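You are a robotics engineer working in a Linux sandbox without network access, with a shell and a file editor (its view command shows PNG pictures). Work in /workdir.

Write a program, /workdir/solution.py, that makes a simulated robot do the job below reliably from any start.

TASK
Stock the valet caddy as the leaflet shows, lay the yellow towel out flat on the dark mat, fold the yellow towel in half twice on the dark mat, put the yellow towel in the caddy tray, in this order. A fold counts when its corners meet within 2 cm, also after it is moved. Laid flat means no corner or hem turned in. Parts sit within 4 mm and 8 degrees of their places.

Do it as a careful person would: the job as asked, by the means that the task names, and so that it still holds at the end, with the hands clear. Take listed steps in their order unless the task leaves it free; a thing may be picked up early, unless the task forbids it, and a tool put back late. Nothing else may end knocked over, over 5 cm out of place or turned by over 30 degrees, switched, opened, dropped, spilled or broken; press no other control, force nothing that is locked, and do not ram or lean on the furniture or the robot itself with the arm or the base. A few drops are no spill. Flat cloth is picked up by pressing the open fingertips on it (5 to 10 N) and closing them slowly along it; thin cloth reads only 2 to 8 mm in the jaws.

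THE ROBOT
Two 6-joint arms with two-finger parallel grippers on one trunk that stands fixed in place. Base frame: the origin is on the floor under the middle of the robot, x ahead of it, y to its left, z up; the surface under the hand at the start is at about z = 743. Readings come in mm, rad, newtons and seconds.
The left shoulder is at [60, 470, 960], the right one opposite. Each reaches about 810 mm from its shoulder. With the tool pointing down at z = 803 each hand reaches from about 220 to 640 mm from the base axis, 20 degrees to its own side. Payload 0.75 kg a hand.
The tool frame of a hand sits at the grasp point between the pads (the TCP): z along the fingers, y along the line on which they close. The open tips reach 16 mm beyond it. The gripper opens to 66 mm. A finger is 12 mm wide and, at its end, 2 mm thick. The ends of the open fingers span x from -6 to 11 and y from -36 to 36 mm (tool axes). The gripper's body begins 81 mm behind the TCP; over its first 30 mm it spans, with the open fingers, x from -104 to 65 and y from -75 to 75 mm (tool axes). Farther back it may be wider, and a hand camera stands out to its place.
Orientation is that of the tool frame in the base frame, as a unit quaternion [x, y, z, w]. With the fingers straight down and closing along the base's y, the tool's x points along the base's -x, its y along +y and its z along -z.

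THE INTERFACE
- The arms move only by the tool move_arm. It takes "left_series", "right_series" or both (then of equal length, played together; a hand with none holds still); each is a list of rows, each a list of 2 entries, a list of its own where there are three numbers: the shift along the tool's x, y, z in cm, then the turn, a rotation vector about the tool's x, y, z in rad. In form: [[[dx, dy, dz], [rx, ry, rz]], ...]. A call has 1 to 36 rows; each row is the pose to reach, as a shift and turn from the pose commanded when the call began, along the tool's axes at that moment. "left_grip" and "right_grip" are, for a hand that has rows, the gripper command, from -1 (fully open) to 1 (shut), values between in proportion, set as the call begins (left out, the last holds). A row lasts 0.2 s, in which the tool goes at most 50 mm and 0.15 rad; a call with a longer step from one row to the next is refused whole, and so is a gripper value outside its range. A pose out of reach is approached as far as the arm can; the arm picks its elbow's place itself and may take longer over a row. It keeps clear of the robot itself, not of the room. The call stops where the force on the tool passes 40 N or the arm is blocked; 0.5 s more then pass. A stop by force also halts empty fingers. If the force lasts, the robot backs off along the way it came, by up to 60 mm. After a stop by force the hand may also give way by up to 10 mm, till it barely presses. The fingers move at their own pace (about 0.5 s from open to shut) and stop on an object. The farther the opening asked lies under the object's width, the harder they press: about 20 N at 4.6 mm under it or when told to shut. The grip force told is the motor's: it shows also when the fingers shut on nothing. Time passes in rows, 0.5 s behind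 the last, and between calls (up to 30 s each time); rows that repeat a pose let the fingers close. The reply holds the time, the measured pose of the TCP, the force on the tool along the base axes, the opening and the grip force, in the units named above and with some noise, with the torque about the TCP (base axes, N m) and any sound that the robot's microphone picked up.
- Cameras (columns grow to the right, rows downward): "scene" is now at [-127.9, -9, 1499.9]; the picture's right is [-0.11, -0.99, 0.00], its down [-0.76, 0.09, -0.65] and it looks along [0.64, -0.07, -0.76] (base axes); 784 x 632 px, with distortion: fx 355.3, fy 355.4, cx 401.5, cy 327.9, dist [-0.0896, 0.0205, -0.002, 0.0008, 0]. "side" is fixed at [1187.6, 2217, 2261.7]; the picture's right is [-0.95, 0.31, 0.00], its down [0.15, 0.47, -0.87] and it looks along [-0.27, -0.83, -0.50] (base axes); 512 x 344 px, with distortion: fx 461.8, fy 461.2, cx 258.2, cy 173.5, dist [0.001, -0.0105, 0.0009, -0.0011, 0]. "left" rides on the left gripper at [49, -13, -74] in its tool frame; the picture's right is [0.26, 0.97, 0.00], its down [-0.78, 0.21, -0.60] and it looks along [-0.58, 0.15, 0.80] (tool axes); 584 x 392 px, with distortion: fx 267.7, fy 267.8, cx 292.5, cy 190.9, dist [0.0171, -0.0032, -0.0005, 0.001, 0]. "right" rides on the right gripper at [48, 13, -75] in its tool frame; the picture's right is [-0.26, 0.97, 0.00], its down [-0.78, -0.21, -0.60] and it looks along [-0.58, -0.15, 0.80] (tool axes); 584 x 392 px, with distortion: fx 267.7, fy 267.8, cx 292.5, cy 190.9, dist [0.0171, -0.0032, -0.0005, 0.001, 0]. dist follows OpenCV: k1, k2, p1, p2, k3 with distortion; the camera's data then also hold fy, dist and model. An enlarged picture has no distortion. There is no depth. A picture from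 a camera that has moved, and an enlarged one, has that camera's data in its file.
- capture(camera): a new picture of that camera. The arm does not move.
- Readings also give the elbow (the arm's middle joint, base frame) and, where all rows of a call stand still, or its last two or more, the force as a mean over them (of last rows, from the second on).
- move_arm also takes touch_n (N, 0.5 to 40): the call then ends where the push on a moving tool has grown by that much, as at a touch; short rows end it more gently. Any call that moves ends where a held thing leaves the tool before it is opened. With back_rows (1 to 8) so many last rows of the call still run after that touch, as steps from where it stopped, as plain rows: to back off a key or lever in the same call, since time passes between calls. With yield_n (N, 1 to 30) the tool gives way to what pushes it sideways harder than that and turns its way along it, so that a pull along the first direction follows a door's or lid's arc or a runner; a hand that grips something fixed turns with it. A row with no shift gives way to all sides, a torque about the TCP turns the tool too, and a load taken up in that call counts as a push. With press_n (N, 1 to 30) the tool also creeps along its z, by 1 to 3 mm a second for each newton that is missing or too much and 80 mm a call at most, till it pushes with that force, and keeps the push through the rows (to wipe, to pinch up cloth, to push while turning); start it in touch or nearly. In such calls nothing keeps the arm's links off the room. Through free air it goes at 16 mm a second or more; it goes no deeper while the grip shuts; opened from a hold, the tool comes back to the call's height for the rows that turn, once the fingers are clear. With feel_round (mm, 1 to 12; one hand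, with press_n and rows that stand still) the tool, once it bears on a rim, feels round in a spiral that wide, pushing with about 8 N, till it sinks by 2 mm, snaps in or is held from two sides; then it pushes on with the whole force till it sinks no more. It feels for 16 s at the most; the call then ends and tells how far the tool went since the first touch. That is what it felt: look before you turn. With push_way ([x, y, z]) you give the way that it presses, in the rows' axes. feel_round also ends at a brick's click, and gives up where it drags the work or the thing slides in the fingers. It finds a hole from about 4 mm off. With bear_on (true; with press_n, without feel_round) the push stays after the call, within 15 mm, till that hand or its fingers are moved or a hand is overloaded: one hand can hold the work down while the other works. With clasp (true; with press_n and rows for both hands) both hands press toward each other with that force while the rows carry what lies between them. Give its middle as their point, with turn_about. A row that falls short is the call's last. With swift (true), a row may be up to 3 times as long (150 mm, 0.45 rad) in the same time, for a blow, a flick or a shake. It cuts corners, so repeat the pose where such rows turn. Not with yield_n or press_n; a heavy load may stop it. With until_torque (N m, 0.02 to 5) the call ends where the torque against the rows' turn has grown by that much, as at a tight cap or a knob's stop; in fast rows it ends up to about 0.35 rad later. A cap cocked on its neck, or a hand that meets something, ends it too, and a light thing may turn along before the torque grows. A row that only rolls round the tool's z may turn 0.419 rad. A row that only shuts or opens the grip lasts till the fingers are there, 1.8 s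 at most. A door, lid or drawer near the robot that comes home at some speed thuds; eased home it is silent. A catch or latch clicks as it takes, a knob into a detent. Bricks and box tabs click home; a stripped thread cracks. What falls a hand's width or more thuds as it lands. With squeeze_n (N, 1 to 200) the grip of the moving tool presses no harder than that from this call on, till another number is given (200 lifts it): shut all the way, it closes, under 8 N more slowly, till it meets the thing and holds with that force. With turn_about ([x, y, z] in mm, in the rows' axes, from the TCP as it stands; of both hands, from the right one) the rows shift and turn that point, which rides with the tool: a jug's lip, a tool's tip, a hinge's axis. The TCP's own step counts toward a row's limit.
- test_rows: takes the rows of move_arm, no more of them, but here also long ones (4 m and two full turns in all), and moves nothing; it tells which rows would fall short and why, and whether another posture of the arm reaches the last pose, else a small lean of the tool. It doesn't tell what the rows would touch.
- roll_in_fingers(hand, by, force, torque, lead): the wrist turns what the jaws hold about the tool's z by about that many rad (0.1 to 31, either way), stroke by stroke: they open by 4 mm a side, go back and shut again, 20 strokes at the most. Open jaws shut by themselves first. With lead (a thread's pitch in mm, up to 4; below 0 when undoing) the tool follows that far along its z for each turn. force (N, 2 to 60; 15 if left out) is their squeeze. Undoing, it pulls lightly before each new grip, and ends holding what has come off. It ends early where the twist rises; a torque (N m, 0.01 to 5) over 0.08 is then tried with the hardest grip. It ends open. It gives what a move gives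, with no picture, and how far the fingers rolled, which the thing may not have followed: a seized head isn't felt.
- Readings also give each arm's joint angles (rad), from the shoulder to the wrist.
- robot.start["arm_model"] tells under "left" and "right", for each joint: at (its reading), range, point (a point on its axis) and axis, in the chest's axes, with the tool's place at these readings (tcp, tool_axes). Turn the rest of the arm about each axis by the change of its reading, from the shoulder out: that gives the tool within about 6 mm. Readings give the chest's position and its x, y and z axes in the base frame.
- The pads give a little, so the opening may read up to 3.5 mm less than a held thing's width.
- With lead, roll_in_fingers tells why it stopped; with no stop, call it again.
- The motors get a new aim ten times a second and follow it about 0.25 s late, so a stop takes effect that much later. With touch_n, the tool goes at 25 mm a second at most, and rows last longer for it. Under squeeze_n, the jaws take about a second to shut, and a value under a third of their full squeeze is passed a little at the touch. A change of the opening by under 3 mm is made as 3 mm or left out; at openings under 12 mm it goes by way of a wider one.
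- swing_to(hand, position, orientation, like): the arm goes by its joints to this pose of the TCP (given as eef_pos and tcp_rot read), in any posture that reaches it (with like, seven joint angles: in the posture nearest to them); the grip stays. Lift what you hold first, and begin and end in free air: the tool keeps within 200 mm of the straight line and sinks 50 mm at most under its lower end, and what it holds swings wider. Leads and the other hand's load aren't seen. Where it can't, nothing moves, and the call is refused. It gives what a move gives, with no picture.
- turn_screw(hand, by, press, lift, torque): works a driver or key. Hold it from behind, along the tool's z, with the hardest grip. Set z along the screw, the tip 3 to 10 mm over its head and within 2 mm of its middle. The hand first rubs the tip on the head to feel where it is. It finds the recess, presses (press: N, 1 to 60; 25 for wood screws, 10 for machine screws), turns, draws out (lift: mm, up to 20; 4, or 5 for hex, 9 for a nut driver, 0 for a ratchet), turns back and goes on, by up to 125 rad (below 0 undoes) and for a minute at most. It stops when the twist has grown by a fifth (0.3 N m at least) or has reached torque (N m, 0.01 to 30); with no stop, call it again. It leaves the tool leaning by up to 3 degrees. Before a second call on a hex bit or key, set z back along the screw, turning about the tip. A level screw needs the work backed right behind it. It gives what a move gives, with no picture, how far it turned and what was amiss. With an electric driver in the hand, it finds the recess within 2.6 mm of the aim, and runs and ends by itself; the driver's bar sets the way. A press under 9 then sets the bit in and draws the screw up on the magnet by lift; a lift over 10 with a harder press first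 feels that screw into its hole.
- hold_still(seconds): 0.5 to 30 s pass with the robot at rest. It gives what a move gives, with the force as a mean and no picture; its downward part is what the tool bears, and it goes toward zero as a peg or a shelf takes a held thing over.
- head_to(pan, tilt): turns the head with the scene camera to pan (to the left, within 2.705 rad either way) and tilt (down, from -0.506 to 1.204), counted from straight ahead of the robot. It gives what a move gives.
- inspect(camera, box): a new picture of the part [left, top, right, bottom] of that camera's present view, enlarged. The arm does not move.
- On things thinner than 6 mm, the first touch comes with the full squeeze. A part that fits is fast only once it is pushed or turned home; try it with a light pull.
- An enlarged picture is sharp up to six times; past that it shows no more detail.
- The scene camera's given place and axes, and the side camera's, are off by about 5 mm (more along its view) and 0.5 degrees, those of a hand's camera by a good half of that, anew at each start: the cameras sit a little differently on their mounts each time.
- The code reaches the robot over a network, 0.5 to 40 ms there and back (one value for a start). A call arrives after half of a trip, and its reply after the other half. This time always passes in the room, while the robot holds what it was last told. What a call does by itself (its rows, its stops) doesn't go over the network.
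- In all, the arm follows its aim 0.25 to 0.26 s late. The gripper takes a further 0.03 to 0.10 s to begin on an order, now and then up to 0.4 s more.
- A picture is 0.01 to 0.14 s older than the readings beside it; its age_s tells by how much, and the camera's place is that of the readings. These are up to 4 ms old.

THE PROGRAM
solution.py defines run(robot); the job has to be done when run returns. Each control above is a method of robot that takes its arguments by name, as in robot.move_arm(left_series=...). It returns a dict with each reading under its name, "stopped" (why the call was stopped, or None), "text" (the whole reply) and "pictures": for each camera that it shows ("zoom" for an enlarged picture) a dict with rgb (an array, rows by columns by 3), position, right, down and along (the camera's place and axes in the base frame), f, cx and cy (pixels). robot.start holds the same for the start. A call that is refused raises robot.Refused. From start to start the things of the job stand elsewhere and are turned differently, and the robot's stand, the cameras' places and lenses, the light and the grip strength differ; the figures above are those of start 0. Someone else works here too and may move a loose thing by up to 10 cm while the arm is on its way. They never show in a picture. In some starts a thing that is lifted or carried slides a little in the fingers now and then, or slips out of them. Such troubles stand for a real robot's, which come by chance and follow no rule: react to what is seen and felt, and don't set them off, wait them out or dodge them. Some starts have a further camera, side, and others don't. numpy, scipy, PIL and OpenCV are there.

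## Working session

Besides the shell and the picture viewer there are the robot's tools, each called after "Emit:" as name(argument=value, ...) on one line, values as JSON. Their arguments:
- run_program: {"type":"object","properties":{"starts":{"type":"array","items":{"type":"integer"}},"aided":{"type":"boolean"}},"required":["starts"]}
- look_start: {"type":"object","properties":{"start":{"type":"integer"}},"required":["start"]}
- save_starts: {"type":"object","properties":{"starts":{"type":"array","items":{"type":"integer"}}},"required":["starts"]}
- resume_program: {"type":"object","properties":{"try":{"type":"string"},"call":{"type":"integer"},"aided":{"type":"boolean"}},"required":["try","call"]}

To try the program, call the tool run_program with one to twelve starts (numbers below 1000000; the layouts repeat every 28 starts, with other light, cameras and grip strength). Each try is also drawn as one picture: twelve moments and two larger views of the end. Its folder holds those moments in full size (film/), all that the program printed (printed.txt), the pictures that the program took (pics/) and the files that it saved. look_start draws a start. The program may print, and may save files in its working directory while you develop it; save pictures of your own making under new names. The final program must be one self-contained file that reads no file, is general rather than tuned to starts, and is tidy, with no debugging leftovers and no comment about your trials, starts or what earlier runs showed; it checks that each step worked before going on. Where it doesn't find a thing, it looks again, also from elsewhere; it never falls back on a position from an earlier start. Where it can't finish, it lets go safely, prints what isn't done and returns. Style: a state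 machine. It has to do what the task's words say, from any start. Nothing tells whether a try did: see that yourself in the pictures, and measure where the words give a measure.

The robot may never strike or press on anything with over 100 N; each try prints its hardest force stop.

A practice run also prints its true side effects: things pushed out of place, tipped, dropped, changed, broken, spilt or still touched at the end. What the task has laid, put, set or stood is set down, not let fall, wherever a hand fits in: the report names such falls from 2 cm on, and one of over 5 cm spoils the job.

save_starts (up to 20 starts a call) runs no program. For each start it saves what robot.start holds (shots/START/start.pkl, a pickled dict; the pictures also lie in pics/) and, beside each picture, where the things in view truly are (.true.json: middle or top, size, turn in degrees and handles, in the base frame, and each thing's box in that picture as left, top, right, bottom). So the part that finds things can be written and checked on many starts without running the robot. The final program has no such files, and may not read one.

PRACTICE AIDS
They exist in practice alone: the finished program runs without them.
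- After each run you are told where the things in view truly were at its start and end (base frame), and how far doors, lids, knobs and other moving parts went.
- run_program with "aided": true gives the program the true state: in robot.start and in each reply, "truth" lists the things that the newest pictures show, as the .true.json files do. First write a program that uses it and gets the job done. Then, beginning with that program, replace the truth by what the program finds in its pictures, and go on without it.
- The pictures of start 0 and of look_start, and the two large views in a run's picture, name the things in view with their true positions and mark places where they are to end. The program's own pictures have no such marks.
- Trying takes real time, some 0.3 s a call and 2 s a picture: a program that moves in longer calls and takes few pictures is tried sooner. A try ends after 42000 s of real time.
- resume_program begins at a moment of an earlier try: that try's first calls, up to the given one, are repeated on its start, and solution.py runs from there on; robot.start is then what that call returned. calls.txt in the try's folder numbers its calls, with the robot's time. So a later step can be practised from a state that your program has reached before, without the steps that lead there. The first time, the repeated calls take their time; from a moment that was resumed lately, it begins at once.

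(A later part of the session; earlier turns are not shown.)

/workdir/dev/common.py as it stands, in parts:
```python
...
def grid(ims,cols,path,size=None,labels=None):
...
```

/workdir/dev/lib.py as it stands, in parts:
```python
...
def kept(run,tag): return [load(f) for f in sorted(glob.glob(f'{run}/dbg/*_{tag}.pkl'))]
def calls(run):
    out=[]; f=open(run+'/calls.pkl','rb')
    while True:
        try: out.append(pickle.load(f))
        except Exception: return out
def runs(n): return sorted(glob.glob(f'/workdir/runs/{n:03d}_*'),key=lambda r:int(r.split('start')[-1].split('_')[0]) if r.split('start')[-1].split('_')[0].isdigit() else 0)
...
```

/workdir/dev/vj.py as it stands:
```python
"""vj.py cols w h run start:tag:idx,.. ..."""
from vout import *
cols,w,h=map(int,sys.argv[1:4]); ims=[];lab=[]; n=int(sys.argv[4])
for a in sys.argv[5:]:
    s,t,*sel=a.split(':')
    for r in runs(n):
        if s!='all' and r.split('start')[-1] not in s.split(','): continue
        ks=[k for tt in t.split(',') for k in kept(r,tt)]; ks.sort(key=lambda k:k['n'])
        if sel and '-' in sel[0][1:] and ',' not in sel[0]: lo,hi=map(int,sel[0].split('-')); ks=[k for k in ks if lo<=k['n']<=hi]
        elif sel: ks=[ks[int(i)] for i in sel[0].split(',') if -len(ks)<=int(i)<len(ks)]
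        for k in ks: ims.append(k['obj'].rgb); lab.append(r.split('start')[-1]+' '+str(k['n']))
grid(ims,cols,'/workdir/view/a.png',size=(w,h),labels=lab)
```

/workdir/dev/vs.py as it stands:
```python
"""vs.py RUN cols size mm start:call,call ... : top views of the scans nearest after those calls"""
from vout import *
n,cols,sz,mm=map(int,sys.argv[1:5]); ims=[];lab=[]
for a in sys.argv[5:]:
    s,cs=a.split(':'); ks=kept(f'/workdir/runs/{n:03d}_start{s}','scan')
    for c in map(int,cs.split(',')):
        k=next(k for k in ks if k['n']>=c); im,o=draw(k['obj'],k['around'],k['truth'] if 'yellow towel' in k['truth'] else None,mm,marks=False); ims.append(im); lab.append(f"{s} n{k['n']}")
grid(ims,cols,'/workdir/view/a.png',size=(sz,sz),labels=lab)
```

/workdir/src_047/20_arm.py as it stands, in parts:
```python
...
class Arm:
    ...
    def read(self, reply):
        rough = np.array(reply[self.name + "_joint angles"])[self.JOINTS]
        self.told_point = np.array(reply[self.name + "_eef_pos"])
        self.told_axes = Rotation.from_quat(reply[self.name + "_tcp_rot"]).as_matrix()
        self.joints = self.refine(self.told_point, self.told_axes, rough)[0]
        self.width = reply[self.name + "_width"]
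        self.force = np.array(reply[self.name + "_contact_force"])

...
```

View /workdir/view/a.png

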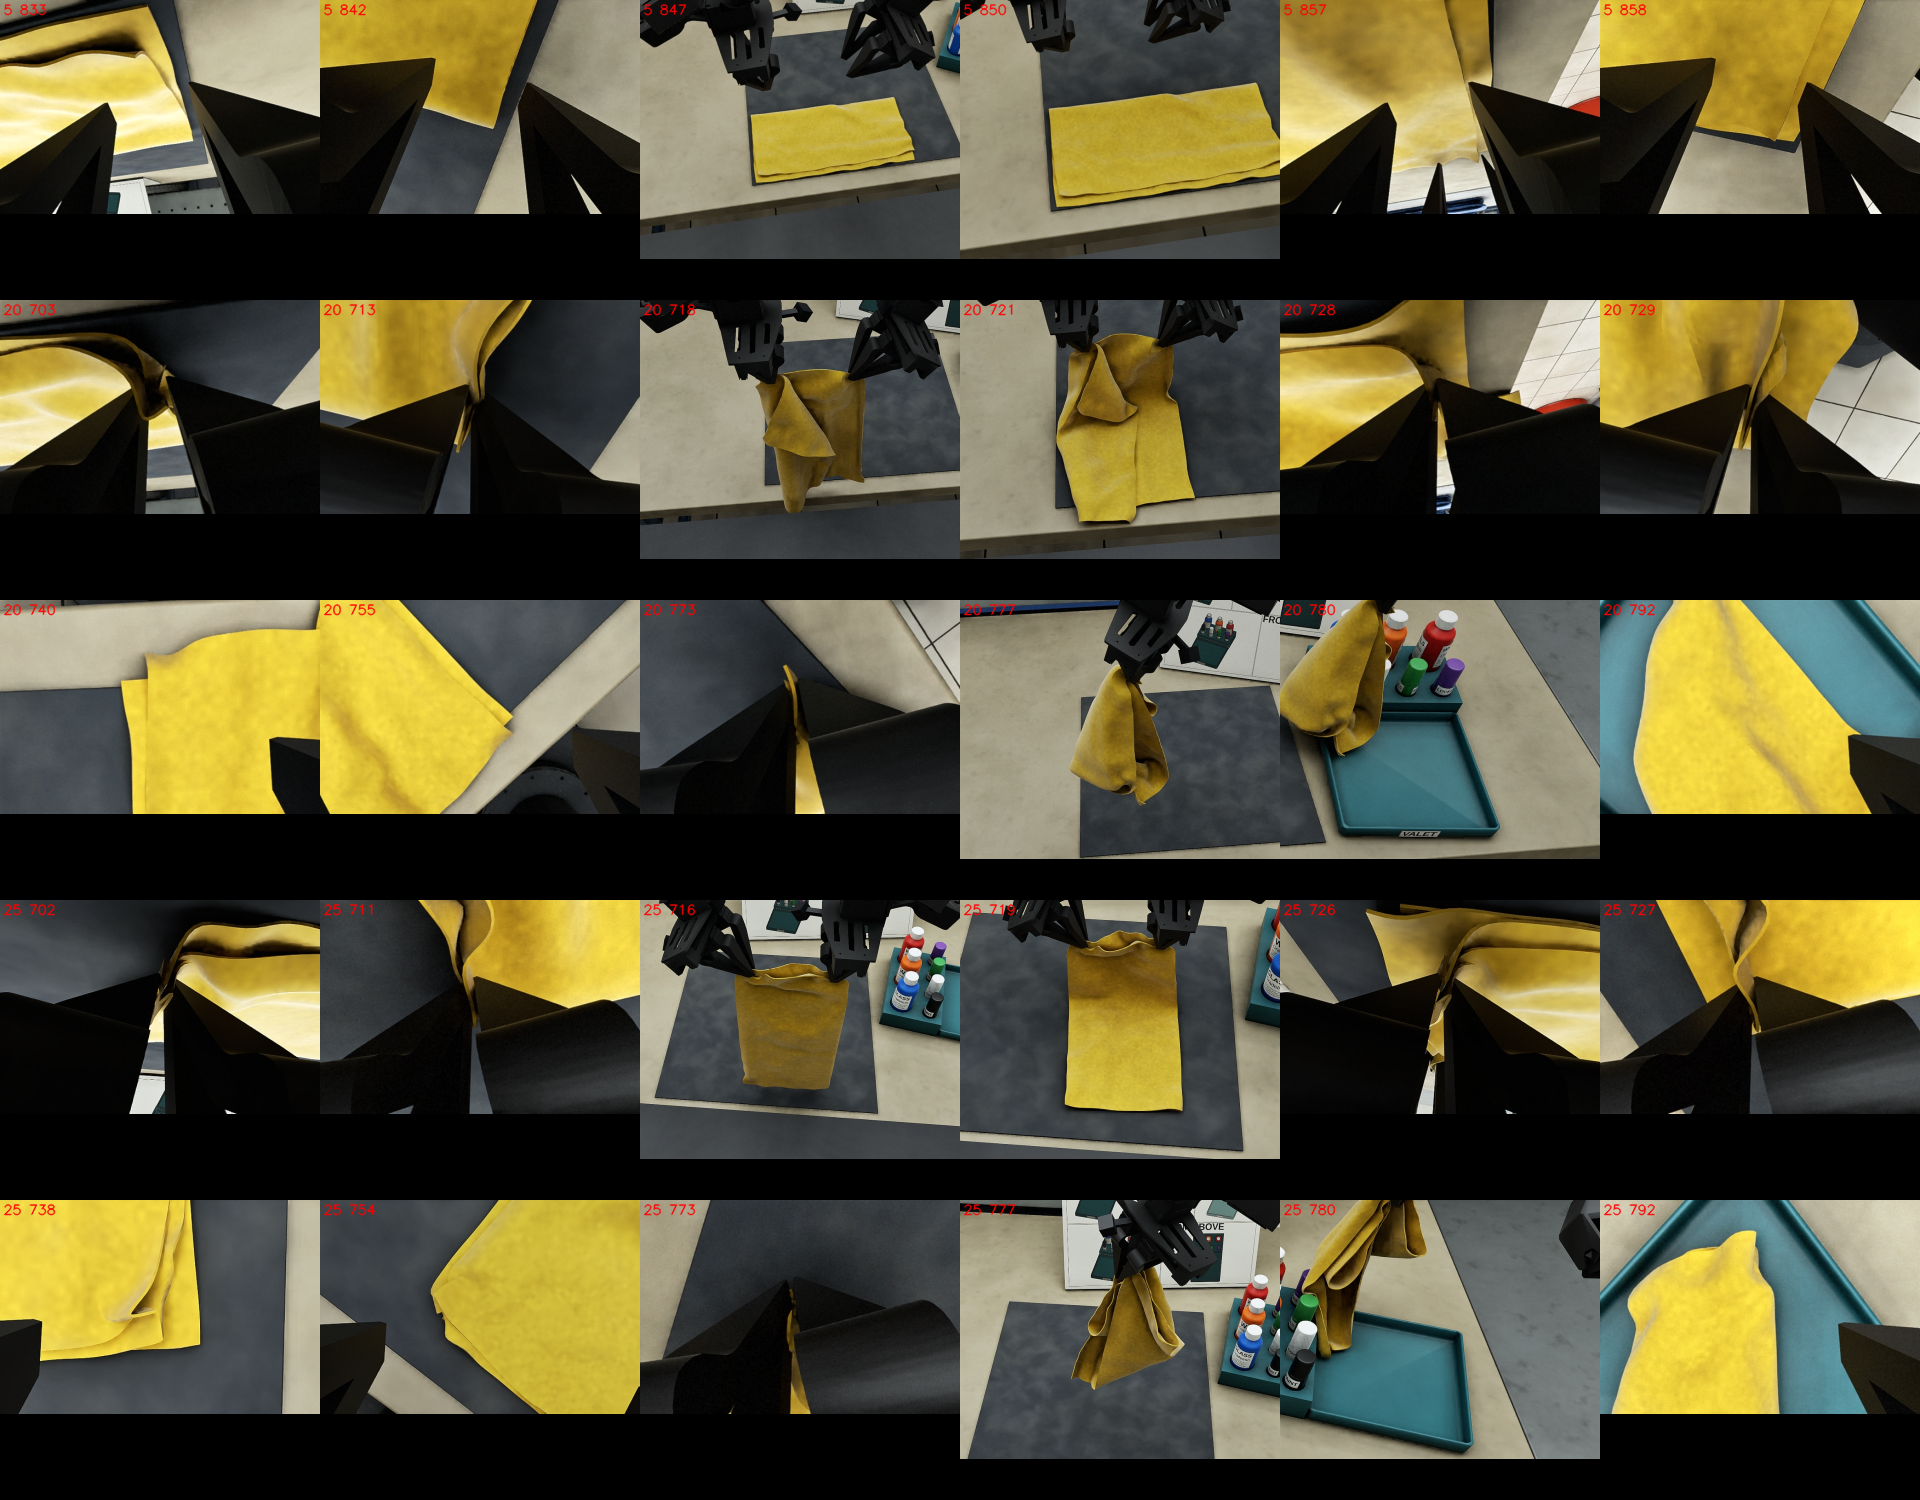

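```bash
cd /workdir && for d in runs/046_start*; do s=${d#*start}; awk '/== FOLD_AGAIN/{f=1} /== FIND_TOWEL/{f=0} f' $d/log.txt | grep -E "== |scooped \[[0-9]|pinched|FOLD|TRAY|TROUBLE|VARIANT" | grep -v "scooped" | sed -E 's/^\[([0-9]+) [^]]*\] *(== FOLD_AGAIN)/\n'$s' \1/; s/^\[([0-9]+) [^]]*\] *//; s/\.0\b//g; s/ open.*//; s/TOWEL //; s/pinched \[[^]]*\]/w/' | cut -c1-70 | tr '\n' ' ' | sed 's/  /\n/g'; echo; done | grep .; sed -n '/def fold_again/,/def tray_landing/p' src_046/90_towel_job.py
```

```text
 18 548 VARIANT 0 grasp 19.00 brush 0 w 10.60 w 17.40 TROUBLE a move ended early: a hand fell short 
 2 667 VARIANT 33 grasp 19.00 brush 0 w 2.20 w 2.80 TROUBLE the towel's other hem is not to be seen 
 27 568 VARIANT 34 grasp 27.00 brush 0 w 9.40 w 5.10 FOLD rough [42,41,4,10,40,39] FOLD2 [23,26,11,10,17,19] == STOW VARIANT stow 0 w 10.10 FOLD held [12,14,10,4,22,24] FOLD hung [278,291,13,20,290,302] FOLD in [242,254,13,12,245,257] TRAY [[84.7,-41],[-46.8,148.8],[-51.8,159.1],[84,-65.2]] [235,246,27,1 
 6 697 VARIANT 8 grasp 19.00 brush 0 w 3.40 w 2.30 TROUBLE the towel's other hem is not to be seen 
    def fold_again(self):
        """Lays the end that both hands reach on the other one."""
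        near, far = self.own_arm, self.rig.other(self.own_arm)
        beside = 1 if self.stack == 0 else 2
        end_y = -5.0 if near is self.rig.left else min(-52.0, self.mat.origin[1] + MAT_HALF[1] - SIDE / 2 - 16)
        self.fold({near: (3 - beside, beside, 0.0, 0.65), far: (3 - self.stack, self.stack, 0.0, 0.0)},
                  2, np.array([self.left_at[0], end_y]))
        if not self.towel.measures(SIDE / 2 + 2 * FRINGE, 35, 35, 40):
            raise Trouble("the second fold is not even")
        self.smooth_corners([self.stack], 4)
        self.seek_towel().measures(SIDE / 2 + 2 * FRINGE, 35, 35, 35)
        trace('FOLD2', fold_dist(towel('fold2')))  # dev
        return State.STOW

    def stow(self):
        """Takes the folded towel by its four corners and lays it into the tray."""
        rig, arm = self.rig, self.rig.right
        rig.rest(rig.left)
        self.locate_caddy()
        corners = self.towel.quad()
        frame = self.towel.box()[0]
        signs = -np.sign(frame.local(corners[self.stack]))
        ways = np.array([heading(frame.yaw), across(heading(frame.yaw))]) * signs[:, None]
        corner, middle = self.towel.corner_near(corners[self.stack], ways), corners.mean(0)
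        kind = [0, 1, 0, 2, 0][VARIANT(self) // 8 % 5]  # dev
        trace('VARIANT stow', kind)  # dev
        if kind == 0:
            inward = unit(ways.sum(0))
            held = corner + 23 * inward
            place = pinch_place(arm, held, across(inward), MAT_Z, arm.azimuth(held))
            drop, slide = math.sqrt(2) * SIDE / 2 - 23, 0.0
        else:
            inward = ways[0]
            held = corner + 34 * inward + (42 if kind == 1 else 78) * ways[1]
            place = pinch_place(arm, held - PINCH_OPENING / 2 * inward, inward, MAT_Z + 4, math.pi / 2)
            drop, slide = SIDE / 2 - 30, 60.0
        if place is None:
            raise Trouble("the folded towel is out of reach")
        options = []
        for quarters in range(-6, 7):
            laid = Frame(self.caddy.world(TRAY_MIDDLE), self.caddy.yaw + quarters * math.pi / 2)
            end, turn = laid.world(Frame(middle, frame.yaw).local(held)), laid.yaw - frame.yaw
            way = -heading(bearing(inward) + turn)
            last = Place(at(end, TRAY_Z + TIP + 10), place.yaw + turn)
            to_block = way @ across(heading(self.caddy.yaw))
            if (-0.9 < to_block < 0.3 and arm.reaches(last, last.shifted(at(-drop * way, drop)))
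                    and clearance(last, 30.0, self.standing()) > 0):
                options.append((abs(last.yaw - arm.azimuth(end)), last.yaw, way, end))
        if not options:
            raise Trouble("the tray is out of reach")
        _, yaw, way, end = min(options, key=lambda option: option[0])
        pinch(rig, arm, place, FULL_OPENING) if kind == 0 else scoop(rig, arm, place, inward)
        trace('FOLD held', fold_dist(towel('held3')))  # dev
        track = laying(end, way, drop, slide, 8.0)
        if kind: track[:3, 2] += [30, 32, 20]  # dev
        high = HOLE_Z + BOTTLE.height + drop + 20
        lead(rig, {arm: [at(held + 25 * inward, MAT_Z + 0.5 * drop), at(held + 0.4 * drop * inward, MAT_Z + drop),
                         at(held + 0.4 * drop * inward, high)]}, speed=90)
        trace('FOLD hung', fold_dist(towel('hang3'))); snap('p_hang3', arm.place.tip - 100 * UP, (120, 150, 120))  # dev
        lead(rig, {arm: [at(track[0], high)]}, {arm: yaw}, speed=100)
        lead(rig, {arm: track[:1]}, pause=3)
        snap('p_over', at(self.caddy.world(TRAY_MIDDLE), 830.0), (120, 120, 100))  # dev
        lead(rig, {arm: track[1:]}, speed=70)
        trace('FOLD in', fold_dist(towel('in')))  # dev
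        let_lie(rig, {arm: 0.3 * way})
        self.left_at = self.caddy.world(TRAY_MIDDLE)
        self.towel = scan(rig, [arm], self.left_at, 330)
        c = towel('tray'); trace('TRAY', self.caddy.local(c) - TRAY_MIDDLE, fold_dist(c)); self.towel.measures(SIDE / 2 + 2 * FRINGE, 35, 35, 35)  # dev
        rig.rest(arm)
        return State.DONE

    def lay_down(self):
        """Puts down the towel, however it hangs from the hands, where both reach it."""
        rig = self.rig
        holders = [arm for arm in rig.arms if 0.5 < arm.width < 12 and not arm.load]
        if not holders:
            return
        for arm in rig.arms:
            if arm not in holders:
                rig.rest(arm)
        width = min(span(rig), SIDE - 2 * HEM_INSET) * (len(holders) - 1)
        track = np.array([at(EASY_REACH + [100, 0], TRAVEL_Z + 60), at(EASY_REACH - [90, 0], MAT_Z + 15)])
        self.left_at = EASY_REACH
        lead(rig, {arm: [at(arm.place.tip, track[0, 2]), *abreast(rig, track, width)[arm]] for arm in holders})
        let_lie(rig, {arm: -AHEAD for arm in holders})


def VARIANT(job): return int(abs(job.rig.left.offsets[0]) * 1e7) % 40  # dev


def run_job(job, state):
    job.visits = visits = Counter()
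    while state is not State.DONE:
        try:
            trace('==', state.name)  # dev
            if job.caddy: save_job(job)  # dev
            visits[state] += 1  # dev
            if visits[State.FIND_TOWEL] > 6 or visits[State.FOLD_ONCE] > 1: return  # dev
            state = getattr(job, state.name.lower())()
        except Trouble as trouble:
            trace('TROUBLE', trouble)  # dev
            print(state.name, str(trouble)[:60])
            job.failures[state] += 1
            if sum(job.failures.values()) > 8 or state.value >= State.FOLD_ONCE.value:
                return
            if state.value >= State.FIND_TOWEL.value:
                job.lay_down()
                state = State.FIND_TOWEL
                continue
            job.let_go()
            if state in (State.HAND_OVER, State.SEAT_PART, State.CHECK_STOCK):
                state = State.FIND_CADDY
```

```bash
cd /workdir/dev && cat > wd.py <<'E'
from lib import *
n,s,a,b=map(int,sys.argv[1:5])
for k,name,kw,r in calls(f'/workdir/runs/{n:03d}_start{s}'):
    if a<=k<=b and name=='move_arm': print(k,'L' if 'left_series' in kw else '-','R' if 'right_series' in kw else '-',r['left_width'],r['right_width'],r['left_grip_force'],r['right_grip_force'],r['left_contact_force'],r['right_contact_force'],(r['stopped'] or '')[:90])
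E
python3 wd.py 47 20 699 722; python3 wd.py 46 27 575 660 | awk '($4<20 || $5<20)' | cut -c1-100; python3 vj.py 3 640 640 47 20:jaws:700-714 25:jaws:700-705
```

```text
699 - R 66.0 37.0 0.0 0.1 [5.8, -0.1, 2.3] [-5.1, -11.1, 11.5] 
700 - R 66.0 37.0 0.1 0.0 [6.2, -0.7, 2.5] [-2.5, -3.7, 9.6] 
701 - R 66.0 9.0 0.1 16.6 [6.0, -1.2, 3.1] [-0.2, 12.6, 9.6] 
702 - R 66.0 9.1 0.1 16.1 [5.3, -0.8, 2.9] [1.8, 10.3, -4.6] 
704 L - 38.0 9.1 0.0 15.9 [1.8, -2.1, 2.7] [2.5, 10.0, -4.9] 
705 L - 38.0 9.1 0.1 16.1 [7.8, -8.5, -2.8] [2.3, 9.8, -4.5] 
706 L - 38.0 9.1 0.1 15.8 [1.1, 0.3, 3.2] [2.3, 9.8, -5.8] 
707 L - 38.0 9.1 0.1 16.7 [-6.1, 7.8, 2.4] [2.6, 10.1, -4.8] 
708 L - 38.0 9.1 0.0 16.8 [1.6, -2.2, 2.2] [1.1, 9.9, -5.6] 
709 L - 38.8 9.1 2.4 16.1 [-4.3, 4.8, 10.8] [2.5, 9.3, -5.0] 
710 L - 38.6 9.1 2.0 16.1 [-1.3, 2.7, 9.6] [2.4, 9.4, -3.7] 
711 L - 5.0 9.1 16.7 16.8 [-8.1, 12.0, 8.6] [1.9, 9.7, -4.7] 
712 L - 3.1 9.1 14.4 16.5 [1.2, -0.3, -4.0] [2.7, 10.4, -4.5] 
714 L R 3.1 9.1 14.3 16.0 [10.1, -12.1, 5.7] [0.2, -0.1, -3.7] 
715 L R 3.1 2.0 13.6 14.6 [-7.9, 11.9, -7.8] [-6.0, -6.8, -2.9] 
716 L R 3.1 2.0 14.5 14.2 [6.7, -11.0, 4.6] [5.8, 6.9, 2.9] 
719 L R 3.1 2.0 14.3 14.6 [-11.5, 12.1, -1.4] [1.7, 1.4, 2.4] 
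576 - R 65.9 9.4 0.1 13.6 [7.2, -1.0, 3.4] [1.9, 9.0, 8.1] 
577 - R 65.9 9.4 0.1 13.8 [6.7, -0.4, 2.2] [3.9, 11.9, -5.1] 
579 L - 43.3 9.4 0.0 14.2 [3.5, -2.1, 2.9] [4.3, 11.7, -5.0] 
580 L - 43.3 9.4 0.0 14.4 [1.6, -1.1, 2.0] [3.4, 12.2, -6.0] 
581 L - 43.3 9.4 0.0 13.7 [1.1, 0.7, 2.0] [2.6, 11.9, -5.0] 
582 L - 43.3 9.4 0.0 13.7 [2.5, -2.5, 2.1] [3.7, 11.4, -4.5] 
583 L - 43.3 9.4 0.0 13.9 [-8.8, 9.6, 2.0] [3.3, 11.8, -4.4] 
584 L - 42.9 9.4 0.0 13.5 [-10.7, 10.3, 8.6] [2.9, 12.5, -5.1] 
585 L - 5.1 9.4 13.4 13.6 [-8.5, 11.9, 9.5] [4.2, 13.0, -5.2] 
586 L - 4.7 9.4 13.2 14.0 [1.7, -1.6, -3.3] [3.9, 12.0, -5.4] 
589 L R 4.7 9.4 13.2 13.7 [2.3, -1.9, 4.0] [0.3, 3.1, 2.7] 
594 L R 4.7 9.4 12.9 13.9 [4.7, -6.1, -1.7] [3.6, 8.8, -4.0] 
595 L R 4.7 9.8 13.1 13.5 [-10.1, 10.8, 5.5] [1.2, 0.7, 7.8] 
596 L R 4.7 9.4 12.6 13.8 [8.2, -13.1, -3.8] [2.6, -2.2, -1.7] 
613 - R 29.6 0.0 0.1 17.4 [6.1, -1.4, 2.2] [3.8, 2.4, 3.2] 
614 - R 29.6 0.0 0.1 17.2 [6.6, -0.3, 2.0] [1.8, 2.1, 3.1] 
615 - R 29.6 0.0 0.1 17.3 [7.3, 0.0, 2.3] [1.2, 1.8, 3.8] 
616 - R 29.6 0.0 0.0 17.9 [6.9, -1.0, 2.2] [1.1, 0.9, 3.3] 
617 - R 29.6 0.0 0.1 17.2 [7.2, 0.1, 1.9] [-3.6, -3.8, 2.6] 
618 - R 29.6 0.0 0.1 17.4 [7.1, -0.4, 2.6] [-7.5, -9.8, 9.5] 
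619 - R 29.6 0.0 0.2 16.9 [6.4, -0.3, 2.0] [-8.7, -10.2, 8.3] 
620 - R 29.6 11.3 0.0 0.1 [6.8, -0.5, 3.4] [0.3, 2.8, 11.6] 
644 - R 29.6 10.1 0.2 13.0 [6.5, -1.2, 1.3] [-2.1, -3.1, 9.0] 
645 - R 29.6 9.8 0.1 13.4 [5.8, 0.2, 3.0] [11.4, 10.9, -4.3] 
648 - R 29.6 9.8 0.0 14.0 [6.1, -1.2, 2.0] [7.4, 7.8, 3.8] 
651 - R 29.6 9.8 0.1 13.4 [6.0, -0.7, 2.2] [-7.0, 1.2, -4.8] 
652 - R 29.6 9.8 0.1 13.4 [6.3, -1.3, 2.6] [0.1, -1.0, 2.9] 
654 - R 29.6 9.8 0.2 14.1 [7.0, -0.3, 2.5] [-13.1, 4.2, 4.4] 
```

View /workdir/view/a.png

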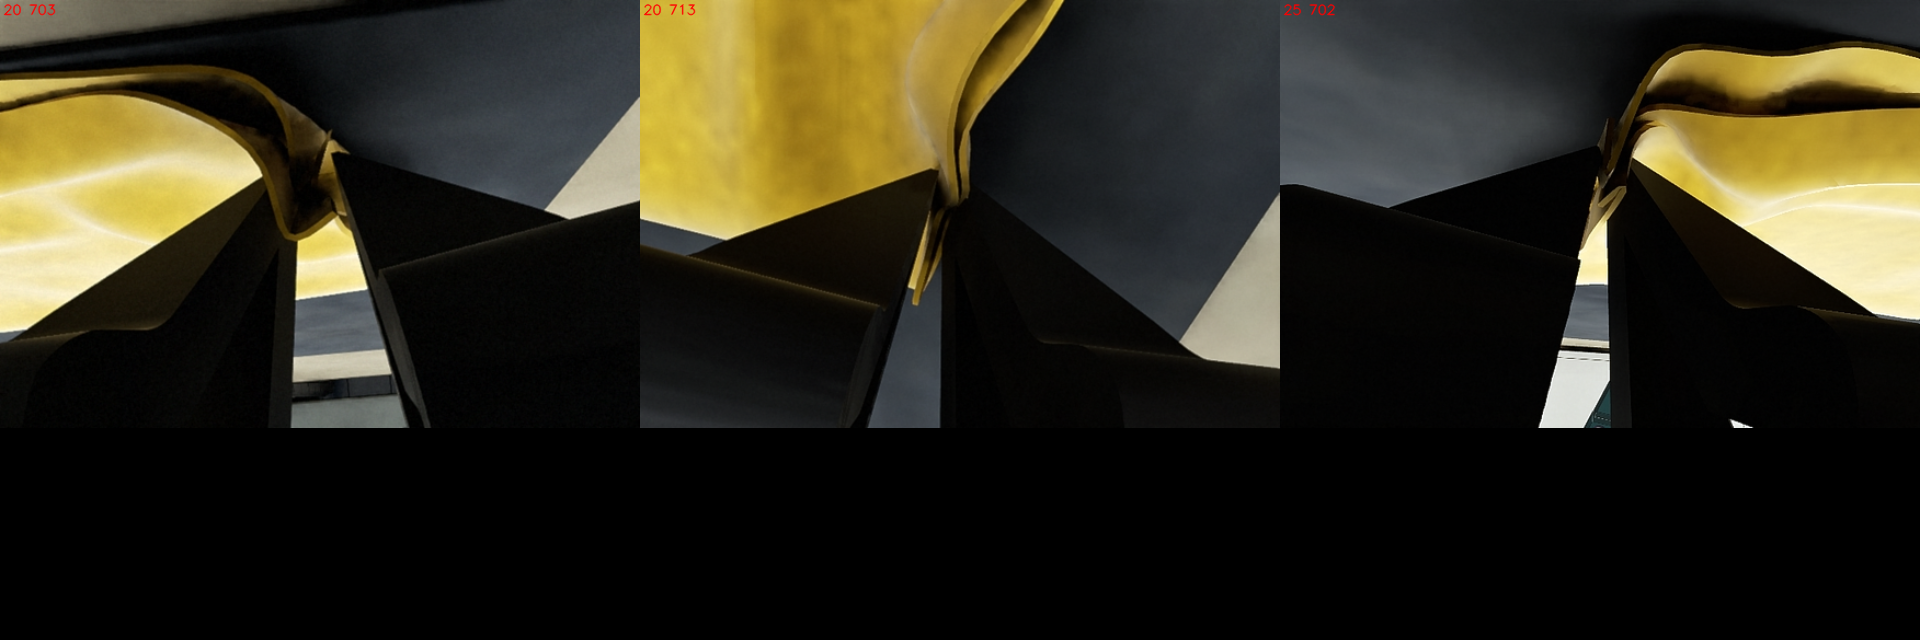

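```bash
cd /workdir/dev && cat > t1.py <<'E'
from vout import *
ims=[];lab=[]
for s,a,b in ((12,459,541),(6,473,554),(25,458,538),(4,449,536),(1,642,722)):
    r=f'/workdir/runs/047_start{s}'
    for t in ('jaws','rough','smooth'):
        for k in kept(r,t):
            if a<=k['n']<=b: ims.append(k['obj'].rgb); lab.append(f"{s} {t} {k['n']}")
grid(ims,6,'/workdir/view/a.png',size=(320,215),labels=lab)
E
python3 t1.py
```

```text
(no output)
```

View /workdir/view/a.png

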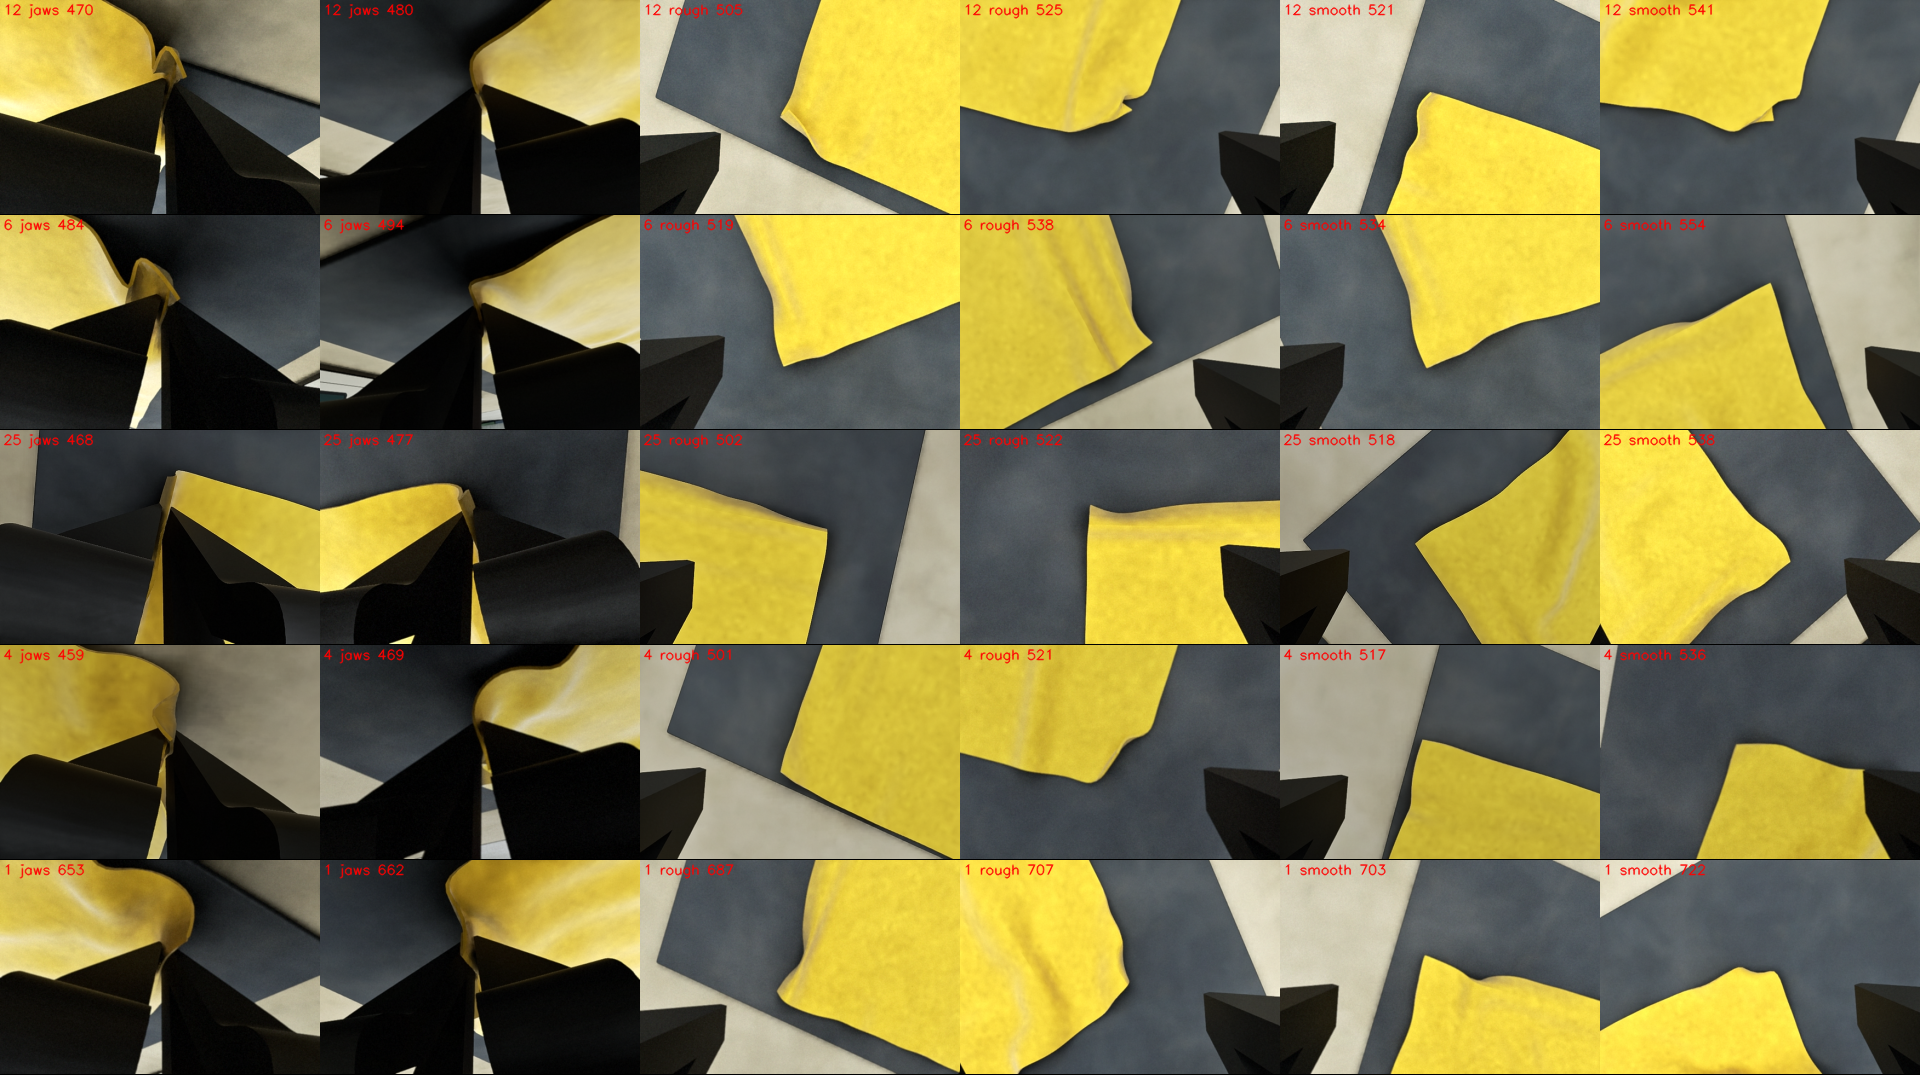

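```bash
cd /workdir/dev && cat > t1.py <<'E'
from lib import *
import re
for r in runs(47):
    L=open(r+'/log.txt').read().split('\n'); s=r.split('start')[-1]
    for i,l in enumerate(L):
        if '== OPEN_OUT' not in l: continue
        blk=L[i:]; j=next(k for k,x in enumerate(blk) if 'TOWEL scan' in x); blk=blk[:j+1]
        un=[np.array([json.loads(t) for t in re.findall(r'\[[-\d.,]+\]',x.split('unpinch')[1])]) for x in blk if 'unpinch' in x]
        T=lambda tag:np.array(json.loads(next(x for x in blk if 'TOWEL '+tag in x).split(tag+' ')[1].split(' ')[0]))
        c,la,h=T('scan'),T('laid2'),T('hang2'); idx=np.argsort(-h[:,2])[:2]; idx=idx[np.argsort(-h[idx,1])]
        o=[]
        for a in (0,1):
            o+=['|',(la[idx[a]]-un[0][a]).round().astype(int).tolist(),(c[idx[a]]-un[-1][a]).round().astype(int).tolist(),round(un[-1][a][0]-un[0][a][0]),round(un[0][a][2]),round(un[-1][a][2])]
        print(s,l.split()[0][1:],blk[-1].split('open')[1][:5],*o)
E
python3 t1.py;  python3 vs.py 47 6 320 420 0:439,527,618 1:538,628 3:460 4:436,733 5:502,595 6:463 9:467,613 12:445 19:441 20:453 22:449 25:450
```

```text
0 416  0.76 | [-13, 12, -2] [-44, 18, 5] -24 743 742 | [-20, -27, 22] [-40, 34, -5] -23 746 746
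0 509  0.49 | [-22, 30, 4] [-22, 27, -2] -26 745 742 | [27, 3, 22] [36, -2, 30] -27 748 746
0 597  0.82 | [-8, 23, -1] [-44, 5, -1] -26 743 742 | [-8, -24, 4] [-28, -12, -2] -23 746 746
1 518  0.81 | [1, -1, -1] [2, -2, 4] -23 748 745 | [-7, -19, -1] [-44, -5, -1] -22 745 745
1 606  0.89 | [3, -1, 16] [-1, 4, -2] -21 746 746 | [3, -39, 12] [37, -28, 0] -27 746 745
3 439  0.85 | [-19, 20, -2] [-48, 16, 0] -23 746 746 | [-18, -23, -2] [-30, -19, -1] -24 746 745
4 417  0.94 | [-30, 18, 15] [-44, 24, -1] -26 742 742 | [-20, -21, 18] [-19, -19, -1] -25 745 745
4 711  0.92 | [-6, 25, 38] [-45, 11, -1] -27 742 742 | [-18, -11, 2] [-45, -8, -1] -24 745 745
5 482  0.72 | [-9, 26, 19] [1, 19, 5] -26 743 742 | [-25, -13, 7] [-33, -4, -4] -22 747 747
5 575  0.95 | [-17, 26, 7] [-42, 26, 5] -26 743 742 | [-10, -19, 7] [-23, -14, -3] -24 747 747
6 442  0.94 | [-10, 27, -1] [-24, 26, -2] -24 745 746 | [-12, -36, 9] [-30, -30, -3] -23 746 747
9 444  0.97 | [-12, 19, -2] [-48, 14, 1] -24 746 746 | [-29, -20, 10] [-40, -18, 10] -25 746 745
9 589  0.98 | [-4, 12, 8] [-26, 6, -2] -23 746 746 | [-26, -17, 7] [-41, -11, 3] -23 746 745
12 421  0.98 | [-23, 22, -3] [-47, 18, -2] -26 747 746 | [-7, -27, 6] [-28, -19, -1] -25 745 745
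19 422  0.98 | [-28, 28, -2] [-53, 22, -2] -26 746 746 | [-19, -28, 18] [-41, -26, 3] -23 745 745
20 436  0.93 | [-22, 34, -2] [-58, 29, 0] -28 743 742 | [-33, -31, 18] [-30, -30, 0] -27 744 744
22 429  0.90 | [-31, 18, 6] [-46, 27, -1] -24 746 746 | [-38, -30, 10] [-29, -24, -2] -26 747 746
25 429  0.99 | [-26, 30, 10] [-51, 25, -2] -22 746 746 | [-32, -23, 19] [-46, -21, -1] -20 748 746
```

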